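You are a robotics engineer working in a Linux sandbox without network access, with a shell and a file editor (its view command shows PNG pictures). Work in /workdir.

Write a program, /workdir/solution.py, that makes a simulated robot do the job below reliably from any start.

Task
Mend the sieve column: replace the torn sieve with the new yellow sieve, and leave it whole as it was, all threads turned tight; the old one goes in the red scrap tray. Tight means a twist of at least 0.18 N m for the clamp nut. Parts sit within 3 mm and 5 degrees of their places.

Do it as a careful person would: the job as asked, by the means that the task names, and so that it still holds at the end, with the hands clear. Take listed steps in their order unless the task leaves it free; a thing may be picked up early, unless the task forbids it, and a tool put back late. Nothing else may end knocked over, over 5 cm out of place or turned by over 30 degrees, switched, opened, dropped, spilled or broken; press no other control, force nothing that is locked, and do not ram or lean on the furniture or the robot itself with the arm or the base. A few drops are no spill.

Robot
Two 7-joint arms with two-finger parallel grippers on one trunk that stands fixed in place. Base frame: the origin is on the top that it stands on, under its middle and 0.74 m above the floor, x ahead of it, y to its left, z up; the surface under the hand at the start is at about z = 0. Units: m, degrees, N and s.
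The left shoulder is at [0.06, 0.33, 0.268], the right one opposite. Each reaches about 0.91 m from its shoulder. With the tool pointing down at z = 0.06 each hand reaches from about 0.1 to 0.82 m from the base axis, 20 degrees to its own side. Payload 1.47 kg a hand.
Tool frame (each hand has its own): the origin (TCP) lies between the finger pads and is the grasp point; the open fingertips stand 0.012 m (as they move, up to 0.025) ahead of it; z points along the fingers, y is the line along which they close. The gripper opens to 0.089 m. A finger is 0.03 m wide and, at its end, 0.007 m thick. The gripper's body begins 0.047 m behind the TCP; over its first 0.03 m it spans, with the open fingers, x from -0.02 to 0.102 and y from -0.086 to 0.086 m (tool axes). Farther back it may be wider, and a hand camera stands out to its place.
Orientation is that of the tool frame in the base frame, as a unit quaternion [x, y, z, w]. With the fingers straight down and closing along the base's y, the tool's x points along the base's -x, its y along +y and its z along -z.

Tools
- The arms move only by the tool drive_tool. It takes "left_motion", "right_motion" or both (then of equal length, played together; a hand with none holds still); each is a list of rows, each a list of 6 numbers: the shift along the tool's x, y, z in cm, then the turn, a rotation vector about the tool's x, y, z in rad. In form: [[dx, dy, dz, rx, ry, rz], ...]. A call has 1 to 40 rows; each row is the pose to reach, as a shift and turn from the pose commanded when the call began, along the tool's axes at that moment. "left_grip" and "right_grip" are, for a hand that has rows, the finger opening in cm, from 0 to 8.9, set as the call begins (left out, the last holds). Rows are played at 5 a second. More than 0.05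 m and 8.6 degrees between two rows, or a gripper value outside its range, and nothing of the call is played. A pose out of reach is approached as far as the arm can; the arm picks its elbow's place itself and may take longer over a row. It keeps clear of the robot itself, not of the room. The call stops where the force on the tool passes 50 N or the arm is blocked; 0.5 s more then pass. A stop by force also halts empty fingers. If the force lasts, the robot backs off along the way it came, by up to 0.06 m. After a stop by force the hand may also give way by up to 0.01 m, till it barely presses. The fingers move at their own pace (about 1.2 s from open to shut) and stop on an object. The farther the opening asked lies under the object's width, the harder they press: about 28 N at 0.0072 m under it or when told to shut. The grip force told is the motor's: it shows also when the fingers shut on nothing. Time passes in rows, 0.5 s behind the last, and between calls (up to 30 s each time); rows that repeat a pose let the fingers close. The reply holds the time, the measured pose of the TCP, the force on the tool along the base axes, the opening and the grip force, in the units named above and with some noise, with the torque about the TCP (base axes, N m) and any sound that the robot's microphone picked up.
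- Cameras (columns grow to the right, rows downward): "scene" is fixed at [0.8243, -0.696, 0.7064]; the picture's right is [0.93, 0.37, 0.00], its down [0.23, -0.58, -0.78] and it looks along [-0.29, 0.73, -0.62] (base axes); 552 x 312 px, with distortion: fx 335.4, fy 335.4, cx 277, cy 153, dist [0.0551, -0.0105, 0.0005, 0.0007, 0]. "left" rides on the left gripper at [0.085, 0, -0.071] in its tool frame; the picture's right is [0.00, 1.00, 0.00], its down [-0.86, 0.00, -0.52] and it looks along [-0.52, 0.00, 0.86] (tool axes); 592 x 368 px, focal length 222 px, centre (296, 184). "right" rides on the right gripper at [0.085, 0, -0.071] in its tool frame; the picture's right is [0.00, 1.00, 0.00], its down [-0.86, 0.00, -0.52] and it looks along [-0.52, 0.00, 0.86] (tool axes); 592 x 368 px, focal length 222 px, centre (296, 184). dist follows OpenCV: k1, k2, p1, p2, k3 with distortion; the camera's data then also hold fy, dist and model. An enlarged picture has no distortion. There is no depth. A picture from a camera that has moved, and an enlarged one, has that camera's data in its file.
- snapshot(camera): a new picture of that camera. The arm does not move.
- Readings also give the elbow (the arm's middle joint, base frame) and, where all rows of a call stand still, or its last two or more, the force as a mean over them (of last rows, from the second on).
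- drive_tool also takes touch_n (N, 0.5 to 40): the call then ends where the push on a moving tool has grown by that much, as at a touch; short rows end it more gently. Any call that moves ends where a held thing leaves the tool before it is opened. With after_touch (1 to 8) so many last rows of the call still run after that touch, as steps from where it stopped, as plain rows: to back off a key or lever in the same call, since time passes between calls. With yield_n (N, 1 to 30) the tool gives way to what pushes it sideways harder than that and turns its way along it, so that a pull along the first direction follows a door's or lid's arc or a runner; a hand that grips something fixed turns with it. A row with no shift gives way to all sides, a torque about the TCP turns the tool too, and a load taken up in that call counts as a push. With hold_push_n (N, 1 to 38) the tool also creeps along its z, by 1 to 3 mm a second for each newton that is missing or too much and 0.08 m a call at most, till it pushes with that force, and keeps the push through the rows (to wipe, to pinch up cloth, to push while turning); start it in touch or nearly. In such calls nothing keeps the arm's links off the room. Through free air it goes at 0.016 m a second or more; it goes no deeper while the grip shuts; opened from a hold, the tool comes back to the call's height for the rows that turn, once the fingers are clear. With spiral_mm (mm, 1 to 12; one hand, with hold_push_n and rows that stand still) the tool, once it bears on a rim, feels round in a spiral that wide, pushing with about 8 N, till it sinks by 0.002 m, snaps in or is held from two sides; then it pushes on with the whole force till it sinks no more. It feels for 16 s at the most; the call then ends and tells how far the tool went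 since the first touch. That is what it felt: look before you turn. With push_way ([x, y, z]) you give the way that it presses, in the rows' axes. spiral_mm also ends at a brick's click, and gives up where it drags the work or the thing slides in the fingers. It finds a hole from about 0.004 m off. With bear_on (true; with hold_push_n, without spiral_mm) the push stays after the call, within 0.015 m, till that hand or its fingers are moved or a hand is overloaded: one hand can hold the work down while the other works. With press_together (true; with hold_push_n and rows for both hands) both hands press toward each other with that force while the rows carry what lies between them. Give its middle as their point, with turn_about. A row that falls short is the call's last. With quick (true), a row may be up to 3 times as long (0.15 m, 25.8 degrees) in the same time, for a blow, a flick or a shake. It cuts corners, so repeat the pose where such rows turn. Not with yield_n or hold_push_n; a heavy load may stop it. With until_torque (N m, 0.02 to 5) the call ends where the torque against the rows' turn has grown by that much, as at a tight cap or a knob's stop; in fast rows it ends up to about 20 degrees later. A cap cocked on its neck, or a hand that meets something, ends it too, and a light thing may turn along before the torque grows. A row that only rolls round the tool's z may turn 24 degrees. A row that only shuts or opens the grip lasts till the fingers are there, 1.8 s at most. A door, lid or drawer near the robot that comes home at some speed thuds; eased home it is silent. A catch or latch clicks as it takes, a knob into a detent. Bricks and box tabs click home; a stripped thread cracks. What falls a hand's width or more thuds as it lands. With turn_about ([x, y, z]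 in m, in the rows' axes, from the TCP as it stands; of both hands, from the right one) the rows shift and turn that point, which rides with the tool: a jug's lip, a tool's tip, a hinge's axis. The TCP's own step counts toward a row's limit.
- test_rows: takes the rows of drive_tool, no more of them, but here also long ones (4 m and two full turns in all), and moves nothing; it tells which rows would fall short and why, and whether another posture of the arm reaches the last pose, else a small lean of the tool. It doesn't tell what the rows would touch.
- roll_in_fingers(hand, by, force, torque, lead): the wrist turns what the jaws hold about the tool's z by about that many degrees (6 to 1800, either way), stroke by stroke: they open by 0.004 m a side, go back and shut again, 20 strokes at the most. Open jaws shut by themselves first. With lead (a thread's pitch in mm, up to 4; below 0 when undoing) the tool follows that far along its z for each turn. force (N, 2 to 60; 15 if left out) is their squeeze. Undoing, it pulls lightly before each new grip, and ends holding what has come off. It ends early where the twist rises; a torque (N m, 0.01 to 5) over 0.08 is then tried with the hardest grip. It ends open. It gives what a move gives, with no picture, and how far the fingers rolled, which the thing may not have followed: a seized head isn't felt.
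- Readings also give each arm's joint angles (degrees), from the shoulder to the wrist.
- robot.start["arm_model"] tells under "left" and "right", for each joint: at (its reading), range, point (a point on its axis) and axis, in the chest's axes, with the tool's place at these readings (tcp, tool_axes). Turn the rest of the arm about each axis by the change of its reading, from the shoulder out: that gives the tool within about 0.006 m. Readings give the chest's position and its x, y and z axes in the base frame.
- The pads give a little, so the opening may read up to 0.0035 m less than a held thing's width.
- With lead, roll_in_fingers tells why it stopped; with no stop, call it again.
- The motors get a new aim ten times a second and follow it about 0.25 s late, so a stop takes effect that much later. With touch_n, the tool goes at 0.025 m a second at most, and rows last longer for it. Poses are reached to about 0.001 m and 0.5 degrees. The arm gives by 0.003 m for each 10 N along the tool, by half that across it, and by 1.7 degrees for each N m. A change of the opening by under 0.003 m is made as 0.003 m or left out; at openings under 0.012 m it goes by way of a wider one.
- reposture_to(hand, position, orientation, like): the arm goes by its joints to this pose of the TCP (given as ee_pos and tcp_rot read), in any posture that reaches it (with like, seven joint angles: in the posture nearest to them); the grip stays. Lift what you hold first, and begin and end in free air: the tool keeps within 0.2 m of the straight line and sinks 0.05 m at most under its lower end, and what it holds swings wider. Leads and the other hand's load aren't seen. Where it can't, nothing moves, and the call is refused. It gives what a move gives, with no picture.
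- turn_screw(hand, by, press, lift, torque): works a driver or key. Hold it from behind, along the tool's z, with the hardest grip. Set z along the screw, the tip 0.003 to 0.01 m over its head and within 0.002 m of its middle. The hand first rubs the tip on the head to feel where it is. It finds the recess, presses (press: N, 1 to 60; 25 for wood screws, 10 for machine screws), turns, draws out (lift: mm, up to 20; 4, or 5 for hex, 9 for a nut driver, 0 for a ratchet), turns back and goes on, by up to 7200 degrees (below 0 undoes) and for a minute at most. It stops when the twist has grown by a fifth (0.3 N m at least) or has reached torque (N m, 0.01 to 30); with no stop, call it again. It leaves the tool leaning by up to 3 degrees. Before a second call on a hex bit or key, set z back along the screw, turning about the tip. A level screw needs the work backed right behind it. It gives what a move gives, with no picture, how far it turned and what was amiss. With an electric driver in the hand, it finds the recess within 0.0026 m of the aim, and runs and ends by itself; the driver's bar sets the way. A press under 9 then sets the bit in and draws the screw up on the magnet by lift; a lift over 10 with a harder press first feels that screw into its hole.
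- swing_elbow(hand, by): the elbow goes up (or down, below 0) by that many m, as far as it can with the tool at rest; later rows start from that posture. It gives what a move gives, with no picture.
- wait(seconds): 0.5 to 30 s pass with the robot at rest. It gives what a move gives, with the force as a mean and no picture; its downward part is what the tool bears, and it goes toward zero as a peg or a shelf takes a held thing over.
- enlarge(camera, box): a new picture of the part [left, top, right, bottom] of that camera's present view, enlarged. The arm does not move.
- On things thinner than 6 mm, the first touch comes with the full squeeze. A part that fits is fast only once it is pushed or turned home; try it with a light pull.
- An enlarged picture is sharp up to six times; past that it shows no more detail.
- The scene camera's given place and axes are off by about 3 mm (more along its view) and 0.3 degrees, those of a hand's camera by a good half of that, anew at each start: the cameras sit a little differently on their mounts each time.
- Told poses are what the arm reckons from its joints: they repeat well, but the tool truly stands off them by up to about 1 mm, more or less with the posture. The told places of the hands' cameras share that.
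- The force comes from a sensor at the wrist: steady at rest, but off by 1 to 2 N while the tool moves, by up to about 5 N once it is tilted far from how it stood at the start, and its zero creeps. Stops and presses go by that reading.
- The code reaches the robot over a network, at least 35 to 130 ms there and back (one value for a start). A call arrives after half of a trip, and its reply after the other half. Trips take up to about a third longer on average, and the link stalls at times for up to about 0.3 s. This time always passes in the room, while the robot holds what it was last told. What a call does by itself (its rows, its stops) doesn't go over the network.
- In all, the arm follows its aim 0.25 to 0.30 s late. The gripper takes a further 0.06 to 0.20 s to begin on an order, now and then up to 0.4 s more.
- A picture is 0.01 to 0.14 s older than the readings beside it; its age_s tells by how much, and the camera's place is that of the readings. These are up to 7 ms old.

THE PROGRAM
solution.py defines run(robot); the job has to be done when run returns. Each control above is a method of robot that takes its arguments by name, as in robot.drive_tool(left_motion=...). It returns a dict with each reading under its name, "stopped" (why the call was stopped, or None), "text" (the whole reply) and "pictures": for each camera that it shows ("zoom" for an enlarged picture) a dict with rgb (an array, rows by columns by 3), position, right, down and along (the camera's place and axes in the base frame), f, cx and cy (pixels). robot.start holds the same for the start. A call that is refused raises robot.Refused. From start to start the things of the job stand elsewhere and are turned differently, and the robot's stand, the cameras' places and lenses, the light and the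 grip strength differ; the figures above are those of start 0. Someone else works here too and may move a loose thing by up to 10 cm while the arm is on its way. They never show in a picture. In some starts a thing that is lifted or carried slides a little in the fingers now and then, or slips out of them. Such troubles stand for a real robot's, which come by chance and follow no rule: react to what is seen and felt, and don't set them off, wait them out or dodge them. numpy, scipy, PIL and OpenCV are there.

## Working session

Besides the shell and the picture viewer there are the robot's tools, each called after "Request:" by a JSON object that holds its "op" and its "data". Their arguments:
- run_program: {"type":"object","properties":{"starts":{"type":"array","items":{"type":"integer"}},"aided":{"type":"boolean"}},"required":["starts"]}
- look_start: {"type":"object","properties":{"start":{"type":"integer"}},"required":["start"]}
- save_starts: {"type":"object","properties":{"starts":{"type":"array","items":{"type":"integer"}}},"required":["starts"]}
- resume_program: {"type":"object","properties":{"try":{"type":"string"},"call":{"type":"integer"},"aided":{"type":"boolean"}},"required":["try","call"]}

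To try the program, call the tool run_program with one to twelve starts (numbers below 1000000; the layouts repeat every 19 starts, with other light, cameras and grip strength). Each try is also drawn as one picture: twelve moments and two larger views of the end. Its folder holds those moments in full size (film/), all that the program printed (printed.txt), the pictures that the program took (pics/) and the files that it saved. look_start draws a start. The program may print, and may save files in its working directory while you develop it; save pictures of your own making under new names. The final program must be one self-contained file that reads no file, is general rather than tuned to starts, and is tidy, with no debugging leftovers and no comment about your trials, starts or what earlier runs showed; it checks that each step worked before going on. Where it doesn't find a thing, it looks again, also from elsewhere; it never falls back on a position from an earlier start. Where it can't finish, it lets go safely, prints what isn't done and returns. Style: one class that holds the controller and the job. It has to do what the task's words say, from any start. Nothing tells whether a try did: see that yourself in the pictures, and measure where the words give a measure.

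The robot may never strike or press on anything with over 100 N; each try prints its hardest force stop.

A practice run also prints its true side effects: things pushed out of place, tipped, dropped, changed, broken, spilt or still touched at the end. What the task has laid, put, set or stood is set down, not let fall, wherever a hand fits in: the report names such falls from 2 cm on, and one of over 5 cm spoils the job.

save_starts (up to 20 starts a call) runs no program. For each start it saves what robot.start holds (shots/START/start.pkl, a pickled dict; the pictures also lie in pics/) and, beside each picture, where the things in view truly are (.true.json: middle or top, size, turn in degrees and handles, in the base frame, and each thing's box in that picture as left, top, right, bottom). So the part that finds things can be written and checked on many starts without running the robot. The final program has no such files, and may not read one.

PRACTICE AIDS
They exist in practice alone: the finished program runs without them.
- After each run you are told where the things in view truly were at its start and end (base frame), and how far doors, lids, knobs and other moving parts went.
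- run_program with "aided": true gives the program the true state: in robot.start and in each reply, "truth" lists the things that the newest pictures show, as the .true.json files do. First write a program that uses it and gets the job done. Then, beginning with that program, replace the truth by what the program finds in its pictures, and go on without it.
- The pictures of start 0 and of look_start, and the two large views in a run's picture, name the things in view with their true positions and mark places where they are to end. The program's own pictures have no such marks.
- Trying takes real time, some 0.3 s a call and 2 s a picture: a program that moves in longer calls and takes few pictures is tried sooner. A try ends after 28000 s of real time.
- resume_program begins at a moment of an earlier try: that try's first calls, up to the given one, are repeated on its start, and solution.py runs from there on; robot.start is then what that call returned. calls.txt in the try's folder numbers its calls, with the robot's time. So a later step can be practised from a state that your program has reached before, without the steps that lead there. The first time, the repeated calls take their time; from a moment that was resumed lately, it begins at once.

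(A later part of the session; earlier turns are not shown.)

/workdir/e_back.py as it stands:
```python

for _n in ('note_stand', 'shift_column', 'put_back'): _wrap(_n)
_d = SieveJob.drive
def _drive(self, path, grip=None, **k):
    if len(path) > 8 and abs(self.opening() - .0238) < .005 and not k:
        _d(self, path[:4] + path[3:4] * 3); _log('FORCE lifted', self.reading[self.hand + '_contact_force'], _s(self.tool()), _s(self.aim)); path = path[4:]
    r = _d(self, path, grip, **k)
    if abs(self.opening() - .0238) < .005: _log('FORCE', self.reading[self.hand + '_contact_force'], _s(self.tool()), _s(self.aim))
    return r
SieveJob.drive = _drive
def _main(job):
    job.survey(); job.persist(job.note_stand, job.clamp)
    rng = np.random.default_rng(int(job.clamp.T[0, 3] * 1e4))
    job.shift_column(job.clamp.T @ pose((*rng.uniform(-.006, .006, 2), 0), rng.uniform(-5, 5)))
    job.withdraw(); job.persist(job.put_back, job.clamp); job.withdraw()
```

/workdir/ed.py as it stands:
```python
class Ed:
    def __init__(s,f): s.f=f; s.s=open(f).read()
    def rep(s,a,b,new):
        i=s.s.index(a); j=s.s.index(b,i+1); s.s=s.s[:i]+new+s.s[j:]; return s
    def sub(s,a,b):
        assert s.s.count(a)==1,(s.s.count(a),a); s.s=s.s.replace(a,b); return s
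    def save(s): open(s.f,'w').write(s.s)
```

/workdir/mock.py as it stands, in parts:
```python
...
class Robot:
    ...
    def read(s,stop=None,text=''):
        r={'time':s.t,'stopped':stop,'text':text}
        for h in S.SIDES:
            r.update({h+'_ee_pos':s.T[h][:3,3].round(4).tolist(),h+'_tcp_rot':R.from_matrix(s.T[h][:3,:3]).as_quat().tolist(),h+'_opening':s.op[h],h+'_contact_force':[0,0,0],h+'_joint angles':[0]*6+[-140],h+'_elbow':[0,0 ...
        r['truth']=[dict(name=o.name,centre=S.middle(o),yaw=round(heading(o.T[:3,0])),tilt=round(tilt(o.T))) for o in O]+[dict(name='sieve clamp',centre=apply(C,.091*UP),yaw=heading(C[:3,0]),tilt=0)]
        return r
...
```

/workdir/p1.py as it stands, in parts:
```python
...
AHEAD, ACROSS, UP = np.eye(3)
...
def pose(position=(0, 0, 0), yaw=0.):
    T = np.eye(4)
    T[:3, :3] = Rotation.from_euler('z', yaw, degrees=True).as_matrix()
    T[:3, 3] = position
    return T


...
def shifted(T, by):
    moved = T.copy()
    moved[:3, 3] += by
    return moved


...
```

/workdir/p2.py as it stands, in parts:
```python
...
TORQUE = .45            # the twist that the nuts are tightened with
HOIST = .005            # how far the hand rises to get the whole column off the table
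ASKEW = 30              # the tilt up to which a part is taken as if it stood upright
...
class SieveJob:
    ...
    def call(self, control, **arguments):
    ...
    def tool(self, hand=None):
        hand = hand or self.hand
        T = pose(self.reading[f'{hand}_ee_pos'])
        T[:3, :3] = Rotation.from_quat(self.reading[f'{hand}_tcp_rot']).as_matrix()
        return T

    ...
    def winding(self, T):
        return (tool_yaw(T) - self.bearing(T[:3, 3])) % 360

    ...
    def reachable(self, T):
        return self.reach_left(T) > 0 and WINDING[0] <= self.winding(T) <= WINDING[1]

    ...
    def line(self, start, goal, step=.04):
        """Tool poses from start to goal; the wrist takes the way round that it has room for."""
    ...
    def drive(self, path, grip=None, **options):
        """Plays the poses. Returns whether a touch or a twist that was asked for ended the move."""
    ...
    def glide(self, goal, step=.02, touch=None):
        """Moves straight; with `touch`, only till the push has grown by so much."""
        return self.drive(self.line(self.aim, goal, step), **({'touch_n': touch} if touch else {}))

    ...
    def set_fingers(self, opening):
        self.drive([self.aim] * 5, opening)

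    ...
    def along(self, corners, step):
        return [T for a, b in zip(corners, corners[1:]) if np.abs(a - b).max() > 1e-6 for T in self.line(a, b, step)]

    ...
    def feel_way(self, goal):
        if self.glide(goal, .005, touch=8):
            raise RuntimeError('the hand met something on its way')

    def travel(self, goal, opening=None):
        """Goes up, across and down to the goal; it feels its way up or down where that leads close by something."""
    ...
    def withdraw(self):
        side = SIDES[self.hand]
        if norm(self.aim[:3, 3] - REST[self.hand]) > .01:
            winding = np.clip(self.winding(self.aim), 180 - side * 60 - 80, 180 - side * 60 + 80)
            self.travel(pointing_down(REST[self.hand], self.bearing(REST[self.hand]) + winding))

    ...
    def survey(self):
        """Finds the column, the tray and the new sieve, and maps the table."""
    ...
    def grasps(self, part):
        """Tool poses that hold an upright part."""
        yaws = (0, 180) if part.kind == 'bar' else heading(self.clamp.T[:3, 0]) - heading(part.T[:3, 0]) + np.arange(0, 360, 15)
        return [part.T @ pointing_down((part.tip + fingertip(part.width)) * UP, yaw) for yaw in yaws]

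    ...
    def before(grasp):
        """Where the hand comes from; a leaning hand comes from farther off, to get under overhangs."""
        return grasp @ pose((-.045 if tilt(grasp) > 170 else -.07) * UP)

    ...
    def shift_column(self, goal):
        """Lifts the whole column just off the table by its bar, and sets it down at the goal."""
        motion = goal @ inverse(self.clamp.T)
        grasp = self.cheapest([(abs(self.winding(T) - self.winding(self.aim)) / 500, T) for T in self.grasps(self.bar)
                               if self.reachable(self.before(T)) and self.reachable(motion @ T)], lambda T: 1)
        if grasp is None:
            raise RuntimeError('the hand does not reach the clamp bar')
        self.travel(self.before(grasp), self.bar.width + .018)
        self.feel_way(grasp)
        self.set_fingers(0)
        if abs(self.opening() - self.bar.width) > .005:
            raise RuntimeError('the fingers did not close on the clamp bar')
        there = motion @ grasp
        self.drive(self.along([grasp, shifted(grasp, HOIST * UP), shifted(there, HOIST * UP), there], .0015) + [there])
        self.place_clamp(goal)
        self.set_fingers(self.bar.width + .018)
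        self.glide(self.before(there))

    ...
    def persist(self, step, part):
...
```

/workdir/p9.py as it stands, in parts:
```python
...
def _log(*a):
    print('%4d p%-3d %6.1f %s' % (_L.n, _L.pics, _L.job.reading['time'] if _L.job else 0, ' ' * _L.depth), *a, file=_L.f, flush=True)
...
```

```bash
cd /workdir; for s in 70 77 23 46 76; do echo "== $s"; grep -h "FORCE\|measure_clamp\|shift_col\|!!\|STOP\|HEARD\|calibrate <\|fit q" runs/026_start$s/log.txt | cut -c12-140 | sed 's/  */ /g' | head -$([ $s = 70 -o $s = 23 ] && echo 26 || echo 0); grep -h "!!\|STOP\|HEARD" runs/026_start$s/log.txt; grep -h "lifted" runs/026_start$s/log.txt | cut -c20-60 | tr '\n' ' '; grep -h "fit q" runs/026_start$s/log.txt | awk '{printf "%s ",$5}'; echo; done
```

```text
== 70
 23.1 fit q0.50 6 [ 0.1326 -0.5511 0. ]
 23.1 fit q0.44 8 [2.2616 0.6713 0. ]
 45.7 fit q0.88 6 [-0.9722 -2.3487 0. ]
 45.7 calibrate <0.4752 -0.1509 0.0000 y138.5 t0.0> TRUE d=[ 0.2 0.1 -0. ] yaw 139.0 tilt 0 [-1.2765 0.0154 -4.6447 2.8551 
 45.7 fit q0.89 3 [0.1006 0.3312 0. ]
 45.7 measure_clamp <0.4753 -0.1506 0.0000 y138.4 t0.0> TRUE d=[ 0.3 0.4 -0. ] yaw 139.0 tilt 0 
 45.7 shift_column left <0.4739 -0.1520 0.0000 y140.1 t0.0>
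 57.9 FORCE [-2.0, -1.2, 0.8] <0.4748 -0.1506 0.1856 y138.4 t0.2> <0.4753 -0.1506 0.1860 y138.4 t0.0>
 59.9 FORCE lifted [2.3, -4.1, -7.6] <0.4746 -0.1505 0.1857 y138.3 t0.0> <0.4753 -0.1506 0.1910 y138.4 t0.0>
 61.8 FORCE [-0.3, 2.7, -0.2] <0.4744 -0.1501 0.1858 y139.5 t0.2> <0.4739 -0.1520 0.1860 y140.1 t0.0>
 76.5 fit q0.87 3 [0.8941 1.7031 0. ]
 76.5 measure_clamp <0.4748 -0.1503 0.0000 y139.0 t0.0> TRUE d=[-0.2 -0.3 -0. ] yaw 139.0 tilt 0 
FORCE lifted [2.3, -4.1, -7.6] <0.4746 -0 q0.50 q0.44 q0.88 q0.89 q0.87 
== 77
FORCE lifted [3.2, -4.5, -8.3] <0.5359 0.  FORCE lifted [3.7, -5.4, -7.6] <0.5354 0  FORCE lifted [3.3, -4.3, -8.8] <0.5364 0 q0.60 q0.43 q0.80 q0.81 q0.59 q0.81 q0.82 
== 23
 22.9 fit q0.52 6 [-1.6333 1.5187 0. ]
 22.9 fit q0.45 8 [1.0973 0.7955 0. ]
 43.8 fit q0.78 6 [-1.2737 1.3875 0. ]
 43.8 calibrate <0.5171 -0.1291 0.0000 y107.5 t0.0> TRUE d=[0.1 1.9 0. ] yaw 107.0 tilt 0 [ 0.4153 0.4793 -2.1819 3.0147 0.6
 43.8 fit q0.78 3 [0.8527 0.164 0. ]
 43.8 measure_clamp <0.5179 -0.1289 0.0000 y107.6 t0.0> TRUE d=[0.9 2.1 0. ] yaw 107.0 tilt 0 
 43.8 shift_column right <0.5190 -0.1318 0.0000 y110.1 t0.0>
 53.0 FORCE [-2.1, -1.1, 1.2] <0.5170 -0.1292 0.1858 y-72.4 t0.2> <0.5179 -0.1289 0.1860 y-72.4 t0.0>
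 55.0 FORCE lifted [-1.8, 0.3, -12.2] <0.5171 -0.1292 0.1858 y-72.4 t0.3> <0.5179 -0.1289 0.1910 y-72.4 t0.0>
 57.2 FORCE [-6.0, 0.7, 0.4] <0.5177 -0.1305 0.1860 y-70.4 t0.4> <0.5190 -0.1318 0.1860 y-69.9 t0.0>
 67.9 fit q0.80 3 [-2.2883 0.9463 0. ]
 67.9 measure_clamp <0.5168 -0.1309 0.0000 y109.2 t0.0> TRUE d=[ 1.8 2.1 -0. ] yaw 109.0 tilt 0 
 67.9 shift_column right <0.5179 -0.1289 0.0000 y107.6 t0.0>
 75.3 FORCE [-2.4, -1.0, 1.4] <0.5159 -0.1312 0.1860 y-70.7 t0.3> <0.5168 -0.1309 0.1860 y-70.8 t0.0>
 77.3 FORCE lifted [-1.8, 0.2, -11.9] <0.5160 -0.1311 0.1861 y-70.7 t0.3> <0.5168 -0.1309 0.1910 y-70.8 t0.0>
 79.2 FORCE [-4.3, -2.6, 0.1] <0.5176 -0.1301 0.1863 y-71.9 t0.4> <0.5179 -0.1289 0.1860 y-72.4 t0.0>
 85.5 fit q0.77 3 [-1.0199 -1.2939 0. ]
 85.5 measure_clamp <0.5169 -0.1302 0.0000 y108.3 t0.0> TRUE d=[0.9 1.8 0. ] yaw 108.0 tilt 0 
 85.5 shift_column right <0.5190 -0.1276 0.0000 y106.8 t0.0>
 92.8 FORCE [-2.0, -0.9, 0.3] <0.5162 -0.1303 0.1860 y-71.6 t0.1> <0.5169 -0.1302 0.1860 y-71.7 t0.0>
 95.1 FORCE lifted [1.4, 2.9, -9.6] <0.5162 -0.1303 0.1860 y-71.6 t0.1> <0.5169 -0.1302 0.1910 y-71.7 t0.0>
 97.2 FORCE [-4.9, -2.5, -0.1] <0.5187 -0.1287 0.1864 y-73.0 t0.6> <0.5190 -0.1276 0.1860 y-73.2 t0.0>
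103.2 fit q0.83 3 [-0.8859 -1.2946 0. ]
103.2 measure_clamp <0.5181 -0.1289 0.0000 y106.9 t0.0> TRUE d=[1.1 2.1 0. ] yaw 107.0 tilt 0 
FORCE lifted [-1.8, 0.3, -12.2] <0.5171 -  FORCE lifted [-1.8, 0.2, -11.9] <0.5160   FORCE lifted [1.4, 2.9, -9.6] <0.5162 -0 q0.52 q0.45 q0.78 q0.78 q0.80 q0.77 q0.83 
== 46
FORCE lifted [3.7, -0.4, -6.7] <0.4889 -0  FORCE lifted [3.3, -2.7, -8.0] <0.4906 -  FORCE lifted [4.1, -2.9, -6.7] <0.4894 - q0.74 q0.46 q0.92 q0.90 q0.89 q0.90 q0.90 
== 76
FORCE lifted [3.5, 1.5, -8.0] <0.5982 -0. q0.60 q0.45 q0.90 q0.79 q0.81 
```

```bash
cd /workdir && python - <<'E'
from ed import Ed
e=Ed('p2.py')
e.sub('"""Lifts the whole column just off the table by its bar, and sets it down at the goal."""','"""Takes much of the column\'s weight by its bar, and slides it to the goal."""')
e.sub("HOIST = .005            # how far the hand rises to get the whole column off the table","HOIST = .005            # how far up the arm is told to go so that it bears about 10 N")
e.sub('''        self.drive(self.along([grasp, shifted(grasp, HOIST * UP), shifted(there, HOIST * UP), there], .0015) + [there])
''','''        slide = self.along([grasp, shifted(grasp, HOIST * UP), shifted(there, HOIST * UP)], .0015)
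        self.drive(slide + slide[-1:] * 4 + [there] * 2)
''')
e.save()
s=open('e_back.py').read()
s=s.replace("    job.shift_column(job.clamp.T @ pose((*rng.uniform(-.006, .006, 2), 0), rng.uniform(-5, 5)))","    a = rng.uniform(0, 7); job.shift_column(job.clamp.T @ pose((.01 * np.cos(a), .01 * np.sin(a), 0), rng.choice([-6, 6])))")
open('e_back.py','w').write(s)
E
cat p1.py p2.py p9.py e_back.py > solution.py && python -c "import solution"
```

```text
(no output)
```

Request:
{"op": "run_program", "data": {"starts": [70,76,23,45], "aided": true}}

```text
start 70: the program ran to its end; ended at 340 s after 199 calls; force stops 0; side effects: none; picture: runs/027_start70/film.png
truly, at the start (base frame, m): sieve clamp middle [0.475, -0.151, 0.091], turned 139.0 degrees; white fines pan middle [0.475, -0.151, 0.029], turned 139.0 degrees; blue sieve middle [0.475, -0.151, 0.053], turned 139.0 degrees; green sieve middle [0.475, -0.151, 0.077], turned 139.0 degrees; yellow sieve middle [0.54, 0.196, 0.021], turned 89.0 degrees; red sieve middle [0.475, -0.151, 0.125], turned 139.0 degrees; sieve cover middle [0.475, -0.151, 0.146], turned 139.0 degrees; clamp bar middle [0.475, -0.151, 0.164], turned 139.0 degrees; clamp nut middle [0.525, -0.195, 0.179], turned 139.0 degrees; clamp nut middle [0.426, -0.107, 0.179], turned 139.0 degrees; torn sieve middle [0.475, -0.151, 0.101], turned 139.0 degrees; red scrap tray top [0.52, -0.389, 0.004], turned 117.0 degrees; leaflet middle [0.239, -0.112, 0.133], turned 88.0 degrees; sieve board middle [0.503, 0.233, 0.007], turned 89.0 degrees
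truly, at the end (base frame, m): sieve clamp middle [0.468, -0.158, 0.091], turned 139.0 degrees; white fines pan middle [0.468, -0.158, 0.029], turned 140.0 degrees; blue sieve middle [0.468, -0.158, 0.053], turned 140.0 degrees; green sieve middle [0.468, -0.158, 0.077], turned 140.0 degrees; yellow sieve middle [0.54, 0.196, 0.021], turned 89.0 degrees; red sieve middle [0.469, -0.158, 0.125], turned 140.0 degrees; sieve cover middle [0.47, -0.158, 0.146], turned 141.0 degrees; clamp bar middle [0.468, -0.158, 0.164], turned 139.0 degrees; clamp nut middle [0.518, -0.202, 0.179], turned 139.0 degrees; clamp nut middle [0.419, -0.114, 0.179], turned 139.0 degrees; torn sieve middle [0.469, -0.158, 0.101], turned 140.0 degrees; red scrap tray top [0.52, -0.389, 0.004], turned 117.0 degrees; drying pan middle [0.31, -0.415, 0.012], turned -79.0 degrees; red scrap tray middle [0.52, -0.389, 0.015], turned 117.0 degrees; support block middle [0.169, -0.575, 0.015], turned 178.0 degrees; leaflet middle [0.239, -0.112, 0.133], turned 88.0 degrees

start 76: the program ran to its end; ended at 292 s after 160 calls; force stops 0; side effects: none; picture: runs/027_start76/film.png
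truly, at the start (base frame, m): sieve clamp middle [0.599, -0.101, 0.091], turned 65.0 degrees; white fines pan middle [0.599, -0.101, 0.029], turned 65.0 degrees; blue sieve middle [0.599, -0.101, 0.053], turned 65.0 degrees; green sieve middle [0.599, -0.101, 0.077], turned 65.0 degrees; yellow sieve middle [0.55, 0.29, 0.021], turned 85.0 degrees; red sieve middle [0.599, -0.101, 0.125], turned 65.0 degrees; sieve cover middle [0.599, -0.101, 0.146], turned 65.0 degrees; clamp bar middle [0.599, -0.101, 0.164], turned 65.0 degrees; clamp nut middle [0.571, -0.161, 0.179], turned 65.0 degrees; clamp nut middle [0.626, -0.041, 0.179], turned 65.0 degrees; torn sieve middle [0.599, -0.101, 0.101], turned 65.0 degrees; red scrap tray top [0.547, -0.3, 0.004], turned 95.0 degrees; leaflet middle [0.23, -0.013, 0.133], turned 95.0 degrees; drying pan middle [0.31, -0.315, 0.012], turned -79.0 degrees; sieve board middle [0.515, 0.329, 0.007], turned 85.0 degrees
truly, at the end (base frame, m): sieve clamp middle [0.598, -0.103, 0.091], turned 66.0 degrees; white fines pan middle [0.598, -0.103, 0.029], turned 66.0 degrees; blue sieve middle [0.598, -0.103, 0.053], turned 66.0 degrees; green sieve middle [0.598, -0.103, 0.077], turned 66.0 degrees; yellow sieve middle [0.55, 0.29, 0.021], turned 85.0 degrees; red sieve middle [0.598, -0.103, 0.125], turned 66.0 degrees; sieve cover middle [0.598, -0.103, 0.146], turned 66.0 degrees; clamp bar middle [0.598, -0.103, 0.164], turned 66.0 degrees; clamp nut middle [0.571, -0.163, 0.179], turned 66.0 degrees; clamp nut middle [0.625, -0.042, 0.179], turned 66.0 degrees; torn sieve middle [0.598, -0.103, 0.101], turned 66.0 degrees; red scrap tray top [0.547, -0.3, 0.004], turned 95.0 degrees; drying pan middle [0.31, -0.315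, 0.012], turned -79.0 degrees; support block middle [0.169, -0.475, 0.015], turned 178.0 degrees; sieve board middle [0.515, 0.329, 0.007], turned 85.0 degrees; red scrap tray middle [0.547, -0.3, 0.015], turned 95.0 degrees

start 23: the program ran to its end; ended at 215 s after 131 calls; force stops 0; side effects: none; picture: runs/027_start23/film.png
truly, at the start (base frame, m): sieve clamp middle [0.517, -0.131, 0.091], turned 107.0 degrees; white fines pan middle [0.517, -0.131, 0.029], turned 107.0 degrees; blue sieve middle [0.517, -0.131, 0.053], turned 107.0 degrees; green sieve middle [0.517, -0.131, 0.077], turned 107.0 degrees; yellow sieve middle [0.559, 0.186, 0.021], turned 81.0 degrees; red sieve middle [0.517, -0.131, 0.125], turned 107.0 degrees; sieve cover middle [0.517, -0.131, 0.146], turned 107.0 degrees; clamp bar middle [0.517, -0.131, 0.164], turned 107.0 degrees; clamp nut middle [0.536, -0.194, 0.179], turned 107.0 degrees; clamp nut middle [0.497, -0.068, 0.179], turned 107.0 degrees; torn sieve middle [0.517, -0.131, 0.101], turned 107.0 degrees; red scrap tray top [0.529, -0.386, 0.004], turned 97.0 degrees; leaflet middle [0.246, -0.129, 0.133], turned 84.0 degrees
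truly, at the end (base frame, m): sieve clamp middle [0.518, -0.132, 0.091], turned 107.0 degrees; white fines pan middle [0.518, -0.132, 0.029], turned 107.0 degrees; blue sieve middle [0.518, -0.132, 0.053], turned 107.0 degrees; green sieve middle [0.518, -0.132, 0.077], turned 107.0 degrees; yellow sieve middle [0.559, 0.186, 0.021], turned 81.0 degrees; red sieve middle [0.518, -0.132, 0.125], turned 107.0 degrees; sieve cover middle [0.518, -0.132, 0.146], turned 107.0 degrees; clamp bar middle [0.518, -0.132, 0.164], turned 107.0 degrees; clamp nut middle [0.538, -0.195, 0.179], turned 107.0 degrees; clamp nut middle [0.498, -0.069, 0.179], turned 107.0 degrees; torn sieve middle [0.518, -0.132, 0.101], turned 107.0 degrees; red scrap tray top [0.529, -0.386, 0.004], turned 97.0 degrees; drying pan middle [0.31, -0.415, 0.012], turned -79.0 degrees; red scrap tray middle [0.529, -0.386, 0.015], turned 97.0 degrees; support block middle [0.169, -0.575, 0.015], turned 178.0 degrees; leaflet middle [0.246, -0.129, 0.133], turned 84.0 degrees

start 45: the program ran to its end; ended at 316 s after 174 calls; force stops 0; side effects: none; picture: runs/027_start45/film.png
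truly, at the start (base frame, m): sieve clamp middle [0.57, 0.05, 0.091], turned 97.0 degrees; white fines pan middle [0.57, 0.05, 0.029], turned 97.0 degrees; blue sieve middle [0.57, 0.05, 0.053], turned 97.0 degrees; green sieve middle [0.57, 0.05, 0.077], turned 97.0 degrees; yellow sieve middle [0.554, 0.31, 0.021], turned 92.0 degrees; red sieve middle [0.57, 0.05, 0.125], turned 97.0 degrees; sieve cover middle [0.57, 0.05, 0.146], turned 97.0 degrees; clamp bar middle [0.57, 0.05, 0.164], turned 97.0 degrees; clamp nut middle [0.578, -0.016, 0.179], turned 97.0 degrees; clamp nut middle [0.562, 0.115, 0.179], turned 97.0 degrees; torn sieve middle [0.57, 0.05, 0.101], turned 97.0 degrees; red scrap tray top [0.527, -0.322, 0.004], turned 104.0 degrees; leaflet middle [0.239, -0.017, 0.133], turned 88.0 degrees; sieve board middle [0.514, 0.345, 0.007], turned 92.0 degrees; drying pan middle [0.31, -0.315, 0.012], turned -79.0 degrees
truly, at the end (base frame, m): sieve clamp middle [0.569, 0.051, 0.091], turned 98.0 degrees; white fines pan middle [0.569, 0.051, 0.029], turned 98.0 degrees; blue sieve middle [0.569, 0.051, 0.053], turned 98.0 degrees; green sieve middle [0.569, 0.051, 0.077], turned 98.0 degrees; yellow sieve middle [0.554, 0.31, 0.021], turned 92.0 degrees; red sieve middle [0.569, 0.051, 0.125], turned 98.0 degrees; sieve cover middle [0.569, 0.051, 0.146], turned 98.0 degrees; clamp bar middle [0.569, 0.051, 0.164], turned 98.0 degrees; clamp nut middle [0.578, -0.014, 0.179], turned 98.0 degrees; clamp nut middle [0.56, 0.116, 0.179], turned 98.0 degrees; torn sieve middle [0.569, 0.051, 0.101], turned 98.0 degrees; red scrap tray top [0.527, -0.322, 0.004], turned 104.0 degrees; drying pan middle [0.31, -0.315, 0.012], turned -79.0 degrees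; support block middle [0.169, -0.475, 0.015], turned 178.0 degrees; sieve board middle [0.514, 0.345, 0.007], turned 92.0 degrees; red scrap tray middle [0.527, -0.322, 0.015], turned 104.0 degrees
```

```bash
cd /workdir && for s in 70 76 23 45; do echo "== $s"; grep -h "measure_clamp\|!!\|STOP\|HEARD\|lifted" runs/027_start$s/log.txt | cut -c12-140 | sed 's/  */ /g; s/lifted \(\[[^]]*\]\).*/\1/'; done
```

```text
== 70
 46.4 measure_clamp <0.4752 -0.1504 0.0000 y138.4 t0.0> TRUE d=[ 0.2 0.6 -0. ] yaw 139.0 tilt 0 
 60.0 FORCE [1.1, -4.3, -7.5]
 79.3 measure_clamp <0.4747 -0.1579 0.0000 y143.4 t0.0> TRUE d=[0.7 0.1 0. ] yaw 144.0 tilt 0 
 92.1 FORCE [1.5, -4.5, -5.9]
102.2 measure_clamp <0.4682 -0.1595 0.0000 y139.1 t0.0> TRUE d=[ 0.2 -0.5 0. ] yaw 139.0 tilt 0 
115.0 FORCE [1.4, -3.7, -7.5]
127.3 measure_clamp <0.4680 -0.1590 0.0000 y138.7 t0.0> TRUE d=[ 0. -0. 0.] yaw 139.0 tilt 0 
140.2 FORCE [1.9, -2.6, -8.0]
149.4 !! shift_column the arm fell short
162.2 !! measure_clamp the clamp is not where it was
168.7 measure_clamp <0.4676 -0.1591 0.0000 y138.3 t0.0> TRUE d=[-0.4 -0.1 0. ] yaw 138.0 tilt 0 
181.3 FORCE [3.0, -3.8, -6.6]
192.2 !! measure_clamp the clamp is not where it was
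199.6 measure_clamp <0.4675 -0.1586 0.0000 y138.4 t0.0> TRUE d=[-0.5 0.4 0. ] yaw 138.0 tilt 0 
213.1 FORCE [2.2, -2.5, -7.5]
223.3 measure_clamp <0.4680 -0.1585 0.0000 y138.7 t0.0> TRUE d=[0. 0.5 0. ] yaw 139.0 tilt 0 
237.2 FORCE [1.7, -3.1, -6.5]
249.3 measure_clamp <0.4680 -0.1586 0.0000 y138.5 t0.0> TRUE d=[ 0. -0.6 0. ] yaw 139.0 tilt 0 
262.0 FORCE [1.0, -2.8, -3.0]
275.6 measure_clamp <0.4682 -0.1585 0.0000 y138.7 t0.0> TRUE d=[ 0.2 -0.5 -0. ] yaw 139.0 tilt 0 
288.7 FORCE [2.4, -3.0, -6.9]
299.2 !! shift_column the arm fell short
312.0 measure_clamp <0.4686 -0.1581 0.0000 y138.9 t0.0> TRUE d=[-0.4 -0.1 0. ] yaw 139.0 tilt 0 
324.7 FORCE [2.5, -1.2, -7.0]
335.1 measure_clamp <0.4748 -0.1506 0.0000 y138.7 t0.0> TRUE d=[ 6.8 7.4 -0. ] yaw 139.0 tilt 0 
== 76
 48.6 measure_clamp <0.5981 -0.1023 0.0000 y65.5 t0.0> TRUE d=[-0.9 -1.3 0. ] yaw 65.0 tilt 0 
 62.8 FORCE [3.5, 1.7, -8.5]
 78.1 measure_clamp <0.5891 -0.0996 0.0000 y71.3 t0.0> TRUE d=[-0.9 -0.6 0. ] yaw 71.0 tilt 0 
 91.4 FORCE [3.3, 0.7, -6.7]
102.1 measure_clamp <0.5962 -0.0991 0.0000 y65.9 t0.0> TRUE d=[-0.8 -1.1 0. ] yaw 66.0 tilt 0 
112.9 FORCE [3.3, 1.5, -7.7]
122.7 measure_clamp <0.6012 -0.1017 0.0000 y60.9 t0.0> TRUE d=[ 3.2 -3.7 0. ] yaw 65.0 tilt 0 
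133.3 FORCE [2.9, 2.1, -7.5]
142.8 measure_clamp <0.5936 -0.1043 0.0000 y68.7 t0.0> TRUE d=[-0.4 -0.3 0. ] yaw 69.0 tilt 0 
153.3 FORCE [4.3, 0.0, -4.7]
163.9 measure_clamp <0.5925 -0.1028 0.0000 y67.4 t0.0> TRUE d=[-0.5 -0.8 -0. ] yaw 67.0 tilt 0 
177.1 FORCE [4.2, 0.9, -7.2]
187.3 measure_clamp <0.5951 -0.1018 0.0000 y68.2 t0.0> TRUE d=[ 3.1 -1.8 0. ] yaw 66.0 tilt 0 
197.7 FORCE [-3.2, 0.1, -5.8]
208.1 measure_clamp <0.5990 -0.1032 0.0000 y60.3 t0.0> TRUE d=[ 4. -3.2 0. ] yaw 64.0 tilt 0 
218.9 FORCE [2.7, 2.3, -7.6]
228.4 measure_clamp <0.5993 -0.1035 0.0000 y66.9 t0.0> TRUE d=[-0.7 -1.5 0. ] yaw 67.0 tilt 0 
239.2 FORCE [3.2, 1.2, -8.8]
248.6 measure_clamp <0.5989 -0.1035 0.0000 y66.6 t0.0> TRUE d=[-0.1 -1.5 0. ] yaw 66.0 tilt 0 
259.4 FORCE [3.2, 1.4, -8.4]
268.0 measure_clamp <0.5981 -0.1034 0.0000 y66.0 t0.0> TRUE d=[-0.9 -0.4 0. ] yaw 66.0 tilt 0 
278.9 FORCE [3.6, 0.8, -6.0]
288.2 measure_clamp <0.5975 -0.1035 0.0000 y65.7 t0.0> TRUE d=[-0.5 -0.5 0. ] yaw 66.0 tilt 0 
== 23
 44.3 measure_clamp <0.5179 -0.1290 0.0000 y107.5 t0.0> TRUE d=[0.9 2. 0. ] yaw 107.0 tilt 0 
 55.5 FORCE [-1.7, 0.2, -12.2]
 69.5 measure_clamp <0.5094 -0.1299 0.0000 y113.2 t0.0> TRUE d=[ 1.4 2.1 -0. ] yaw 113.0 tilt 0 
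 78.6 FORCE [0.8, -2.4, -12.7]
 88.0 measure_clamp <0.5153 -0.1241 0.0000 y107.6 t0.0> TRUE d=[1.3 1.9 0. ] yaw 107.0 tilt 0 
 99.7 FORCE [-1.8, 0.3, -12.1]
109.5 measure_clamp <0.5200 -0.1314 0.0000 y107.1 t0.0> TRUE d=[1. 1.6 0. ] yaw 107.0 tilt 0 
118.8 FORCE [-1.6, 0.4, -12.1]
128.3 measure_clamp <0.5196 -0.1314 0.0000 y107.5 t0.0> TRUE d=[1.6 1.6 0. ] yaw 107.0 tilt 0 
137.7 FORCE [0.7, -2.1, -13.0]
146.5 measure_clamp <0.5197 -0.1313 0.0000 y107.5 t0.0> TRUE d=[1.7 1.7 0. ] yaw 107.0 tilt 0 
155.8 FORCE [0.7, -2.0, -12.9]
164.4 measure_clamp <0.5195 -0.1314 0.0000 y107.4 t0.0> TRUE d=[1.5 1.6 0. ] yaw 107.0 tilt 0 
173.7 FORCE [-1.4, 0.4, -12.3]
182.9 !! measure_clamp the clamp is not where it was
193.1 measure_clamp <0.5194 -0.1296 0.0000 y107.5 t0.0> TRUE d=[1.4 2.4 0. ] yaw 107.0 tilt 0 
202.4 FORCE [-1.4, 0.4, -12.3]
211.2 measure_clamp <0.5192 -0.1296 0.0000 y107.5 t0.0> TRUE d=[1.2 2.4 0. ] yaw 107.0 tilt 0 
== 45
 46.9 measure_clamp <0.5697 0.0494 0.0000 y97.3 t0.0> TRUE d=[-0.3 -0.6 0. ] yaw 97.0 tilt 0 
 60.7 FORCE [3.2, -1.8, -8.1]
 75.5 measure_clamp <0.5767 0.0503 0.0000 y103.1 t0.0> TRUE d=[-1.3 -0.7 -0. ] yaw 103.0 tilt 0 
 86.3 FORCE [4.7, -1.4, -7.0]
 96.5 measure_clamp <0.5698 0.0456 0.0000 y97.3 t0.0> TRUE d=[-0.2 -0.4 0. ] yaw 97.0 tilt 0 
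107.1 FORCE [3.9, -1.7, -7.6]
117.7 measure_clamp <0.5680 0.0548 0.0000 y97.3 t0.0> TRUE d=[-2. 7.8 0. ] yaw 97.0 tilt 0 
128.2 FORCE [3.5, -1.7, -7.9]
138.7 measure_clamp <0.5687 0.0460 0.0000 y97.7 t0.0> TRUE d=[-1.3 -0. 0. ] yaw 97.0 tilt 0 
149.2 FORCE [4.1, -0.8, -7.3]
159.0 measure_clamp <0.5727 0.0482 0.0000 y99.8 t0.0> TRUE d=[3.7 2.2 0. ] yaw 97.0 tilt 0 
169.6 FORCE [-0.5, -3.2, -7.6]
178.6 measure_clamp <0.5681 0.0459 0.0000 y97.7 t0.0> TRUE d=[-0.9 -0.1 0. ] yaw 97.0 tilt 0 
189.2 FORCE [4.3, -1.4, -7.3]
199.2 measure_clamp <0.5670 0.0461 0.0000 y96.7 t0.0> TRUE d=[-1. 0.1 0. ] yaw 97.0 tilt 0 
212.1 FORCE [4.1, -1.7, -6.9]
222.9 measure_clamp <0.5672 0.0457 0.0000 y97.2 t0.0> TRUE d=[-0.8 -0.3 -0. ] yaw 97.0 tilt 0 
235.8 FORCE [4.3, -0.3, -7.5]
247.1 measure_clamp <0.5764 0.0568 0.0000 y101.1 t0.0> TRUE d=[ 4.4 1.8 -0. ] yaw 97.0 tilt 0 
257.6 FORCE [0.9, -3.7, -7.4]
268.2 measure_clamp <0.5690 0.0520 0.0000 y96.2 t0.0> TRUE d=[-5. -2. 0.] yaw 99.0 tilt 0 
278.8 FORCE [5.1, -3.9, -7.4]
288.4 measure_clamp <0.5685 0.0508 0.0000 y98.0 t0.0> TRUE d=[-0.5 -0.2 0. ] yaw 98.0 tilt 0 
298.9 FORCE [4.0, -1.8, -8.2]
309.3 measure_clamp <0.5685 0.0505 0.0000 y98.1 t0.0> TRUE d=[-0.5 -0.5 -0. ] yaw 98.0 tilt 0 
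```

```bash
cd /workdir && cat > e_weigh.py <<'E'

def _main(job):
    job.survey(); job.persist(job.note_stand, job.clamp)
    grasp = min((T for T in job.grasps(job.bar) if job.reachable(job.before(T))), key=lambda T: abs(job.winding(T) - job.winding(job.aim)))
    job.travel(job.before(grasp), .042); job.feel_way(grasp)
    job.call('wait', seconds=1); f0 = np.array(job.reading[job.hand + '_contact_force']); job.set_fingers(0)
    for mm in range(0, 15):
        job.drive([shifted(grasp, mm * .001 * UP)] * 5)
        f = np.array(job.reading[job.hand + '_contact_force']) - f0
        _log('W', mm, f.round(1), 'rise %.1f' % (1e3 * (job.tool() - grasp)[2, 3]))
        if f[2] < -14: break
    job.drive(job.line(job.aim, grasp, .001) + [grasp] * 3); job.set_fingers(.042); job.glide(job.before(grasp)); job.withdraw()
E
cat p1.py p2.py p9.py e_weigh.py > solution.py && python -c "import solution"
```

```text
(no output)
```

Request:
{"op": "run_program", "data": {"starts": [70,23], "aided": true}}

```text
start 70: the program ran to its end; ended at 88 s after 45 calls; force stops 0; side effects: none; picture: runs/028_start70/film.png
truly, at the start (base frame, m): sieve clamp middle [0.475, -0.151, 0.091], turned 139.0 degrees; white fines pan middle [0.475, -0.151, 0.029], turned 139.0 degrees; blue sieve middle [0.475, -0.151, 0.053], turned 139.0 degrees; green sieve middle [0.475, -0.151, 0.077], turned 139.0 degrees; yellow sieve middle [0.54, 0.196, 0.021], turned 89.0 degrees; red sieve middle [0.475, -0.151, 0.125], turned 139.0 degrees; sieve cover middle [0.475, -0.151, 0.146], turned 139.0 degrees; clamp bar middle [0.475, -0.151, 0.164], turned 139.0 degrees; clamp nut middle [0.525, -0.195, 0.179], turned 139.0 degrees; clamp nut middle [0.426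, -0.107, 0.179], turned 139.0 degrees; torn sieve middle [0.475, -0.151, 0.101], turned 139.0 degrees; red scrap tray top [0.52, -0.389, 0.004], turned 117.0 degrees; leaflet middle [0.239, -0.112, 0.133], turned 88.0 degrees; sieve board middle [0.503, 0.233, 0.007], turned 89.0 degrees
truly, at the end (base frame, m): sieve clamp middle [0.475, -0.15, 0.091], turned 138.0 degrees; white fines pan middle [0.475, -0.15, 0.029], turned 138.0 degrees; blue sieve middle [0.475, -0.15, 0.053], turned 138.0 degrees; green sieve middle [0.475, -0.15, 0.077], turned 138.0 degrees; yellow sieve middle [0.54, 0.196, 0.021], turned 89.0 degrees; red sieve middle [0.475, -0.15, 0.125], turned 138.0 degrees; sieve cover middle [0.475, -0.15, 0.146], turned 138.0 degrees; clamp bar middle [0.475, -0.15, 0.164], turned 138.0 degrees; clamp nut middle [0.524, -0.194, 0.179], turned 138.0 degrees; clamp nut middle [0.425, -0.106, 0.179], turned 138.0 degrees; torn sieve middle [0.475, -0.15, 0.101], turned 138.0 degrees; red scrap tray top [0.52, -0.389, 0.004], turned 117.0 degrees; drying pan middle [0.31, -0.415, 0.012], turned -79.0 degrees; red scrap tray middle [0.52, -0.389, 0.015], turned 117.0 degrees; support block middle [0.169, -0.575, 0.015], turned 178.0 degrees; leaflet middle [0.239, -0.112, 0.133], turned 88.0 degrees

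start 23: the program ran to its end; ended at 75 s after 41 calls; force stops 0; side effects: none; picture: runs/028_start23/film.png
truly, at the start (base frame, m): sieve clamp middle [0.517, -0.131, 0.091], turned 107.0 degrees; white fines pan middle [0.517, -0.131, 0.029], turned 107.0 degrees; blue sieve middle [0.517, -0.131, 0.053], turned 107.0 degrees; green sieve middle [0.517, -0.131, 0.077], turned 107.0 degrees; yellow sieve middle [0.559, 0.186, 0.021], turned 81.0 degrees; red sieve middle [0.517, -0.131, 0.125], turned 107.0 degrees; sieve cover middle [0.517, -0.131, 0.146], turned 107.0 degrees; clamp bar middle [0.517, -0.131, 0.164], turned 107.0 degrees; clamp nut middle [0.536, -0.194, 0.179], turned 107.0 degrees; clamp nut middle [0.497, -0.068, 0.179], turned 107.0 degrees; torn sieve middle [0.517, -0.131, 0.101], turned 107.0 degrees; red scrap tray top [0.529, -0.386, 0.004], turned 97.0 degrees; leaflet middle [0.246, -0.129, 0.133], turned 84.0 degrees
truly, at the end (base frame, m): sieve clamp middle [0.517, -0.131, 0.091], turned 107.0 degrees; white fines pan middle [0.517, -0.131, 0.029], turned 107.0 degrees; blue sieve middle [0.517, -0.131, 0.053], turned 107.0 degrees; green sieve middle [0.517, -0.131, 0.077], turned 107.0 degrees; yellow sieve middle [0.559, 0.186, 0.021], turned 81.0 degrees; red sieve middle [0.517, -0.131, 0.125], turned 107.0 degrees; sieve cover middle [0.517, -0.131, 0.146], turned 107.0 degrees; clamp bar middle [0.517, -0.131, 0.164], turned 107.0 degrees; clamp nut middle [0.536, -0.194, 0.179], turned 107.0 degrees; clamp nut middle [0.497, -0.068, 0.179], turned 107.0 degrees; torn sieve middle [0.517, -0.131, 0.101], turned 107.0 degrees; red scrap tray top [0.529, -0.386, 0.004], turned 97.0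 degrees; drying pan middle [0.31, -0.415, 0.012], turned -79.0 degrees; red scrap tray middle [0.529, -0.386, 0.015], turned 97.0 degrees; support block middle [0.169, -0.575, 0.015], turned 178.0 degrees; leaflet middle [0.246, -0.129, 0.133], turned 84.0 degrees
```

```bash
cd /workdir && for s in 70 23; do echo "== $s"; grep -h " W \|!!\|STOP\|HEARD" runs/028_start$s/log.txt | cut -c19-100 | sed 's/  */ /g' | tr '\n' ';'; echo; done; cp final_v7.py solution.py
```

```text
== 70
W 0 [-1. -2. 0.3] rise 0.2;W 1 [ 0.8 -3.3 -0.9] rise 0.2;W 2 [ 0.8 -2.3 -5. ] rise 0.3;W 3 [ 1.5 -4.3 -8.2] rise 0.4;W 4 [-0.1 -3. -5.9] rise 0.5;W 5 [ 1. -4. -8.2] rise 0.5;W 6 [ 1.6 -4.1 -9.6] rise 0.5;W 7 [ 1.5 -4.4 -10.7] rise 0.5;W 8 [ -0.9 -0.9 -13.6] rise 0.4;W 9 [ -0.1 -1.4 -15. ] rise 0.4;
== 23
W 0 [-3. -1. 1.3] rise 0.0;W 1 [-3.1 -0.8 0.4] rise 0.0;W 2 [-2.9 -0.5 -1.8] rise 0.0;W 3 [-2.7 -0.2 -4.6] rise 0.0;W 4 [-2.8 -0.1 -7.8] rise 0.0;W 5 [ -2.4 0.5 -11.9] rise 0.1;W 6 [ -0.7 0.7 -14.1] rise 0.0;
```

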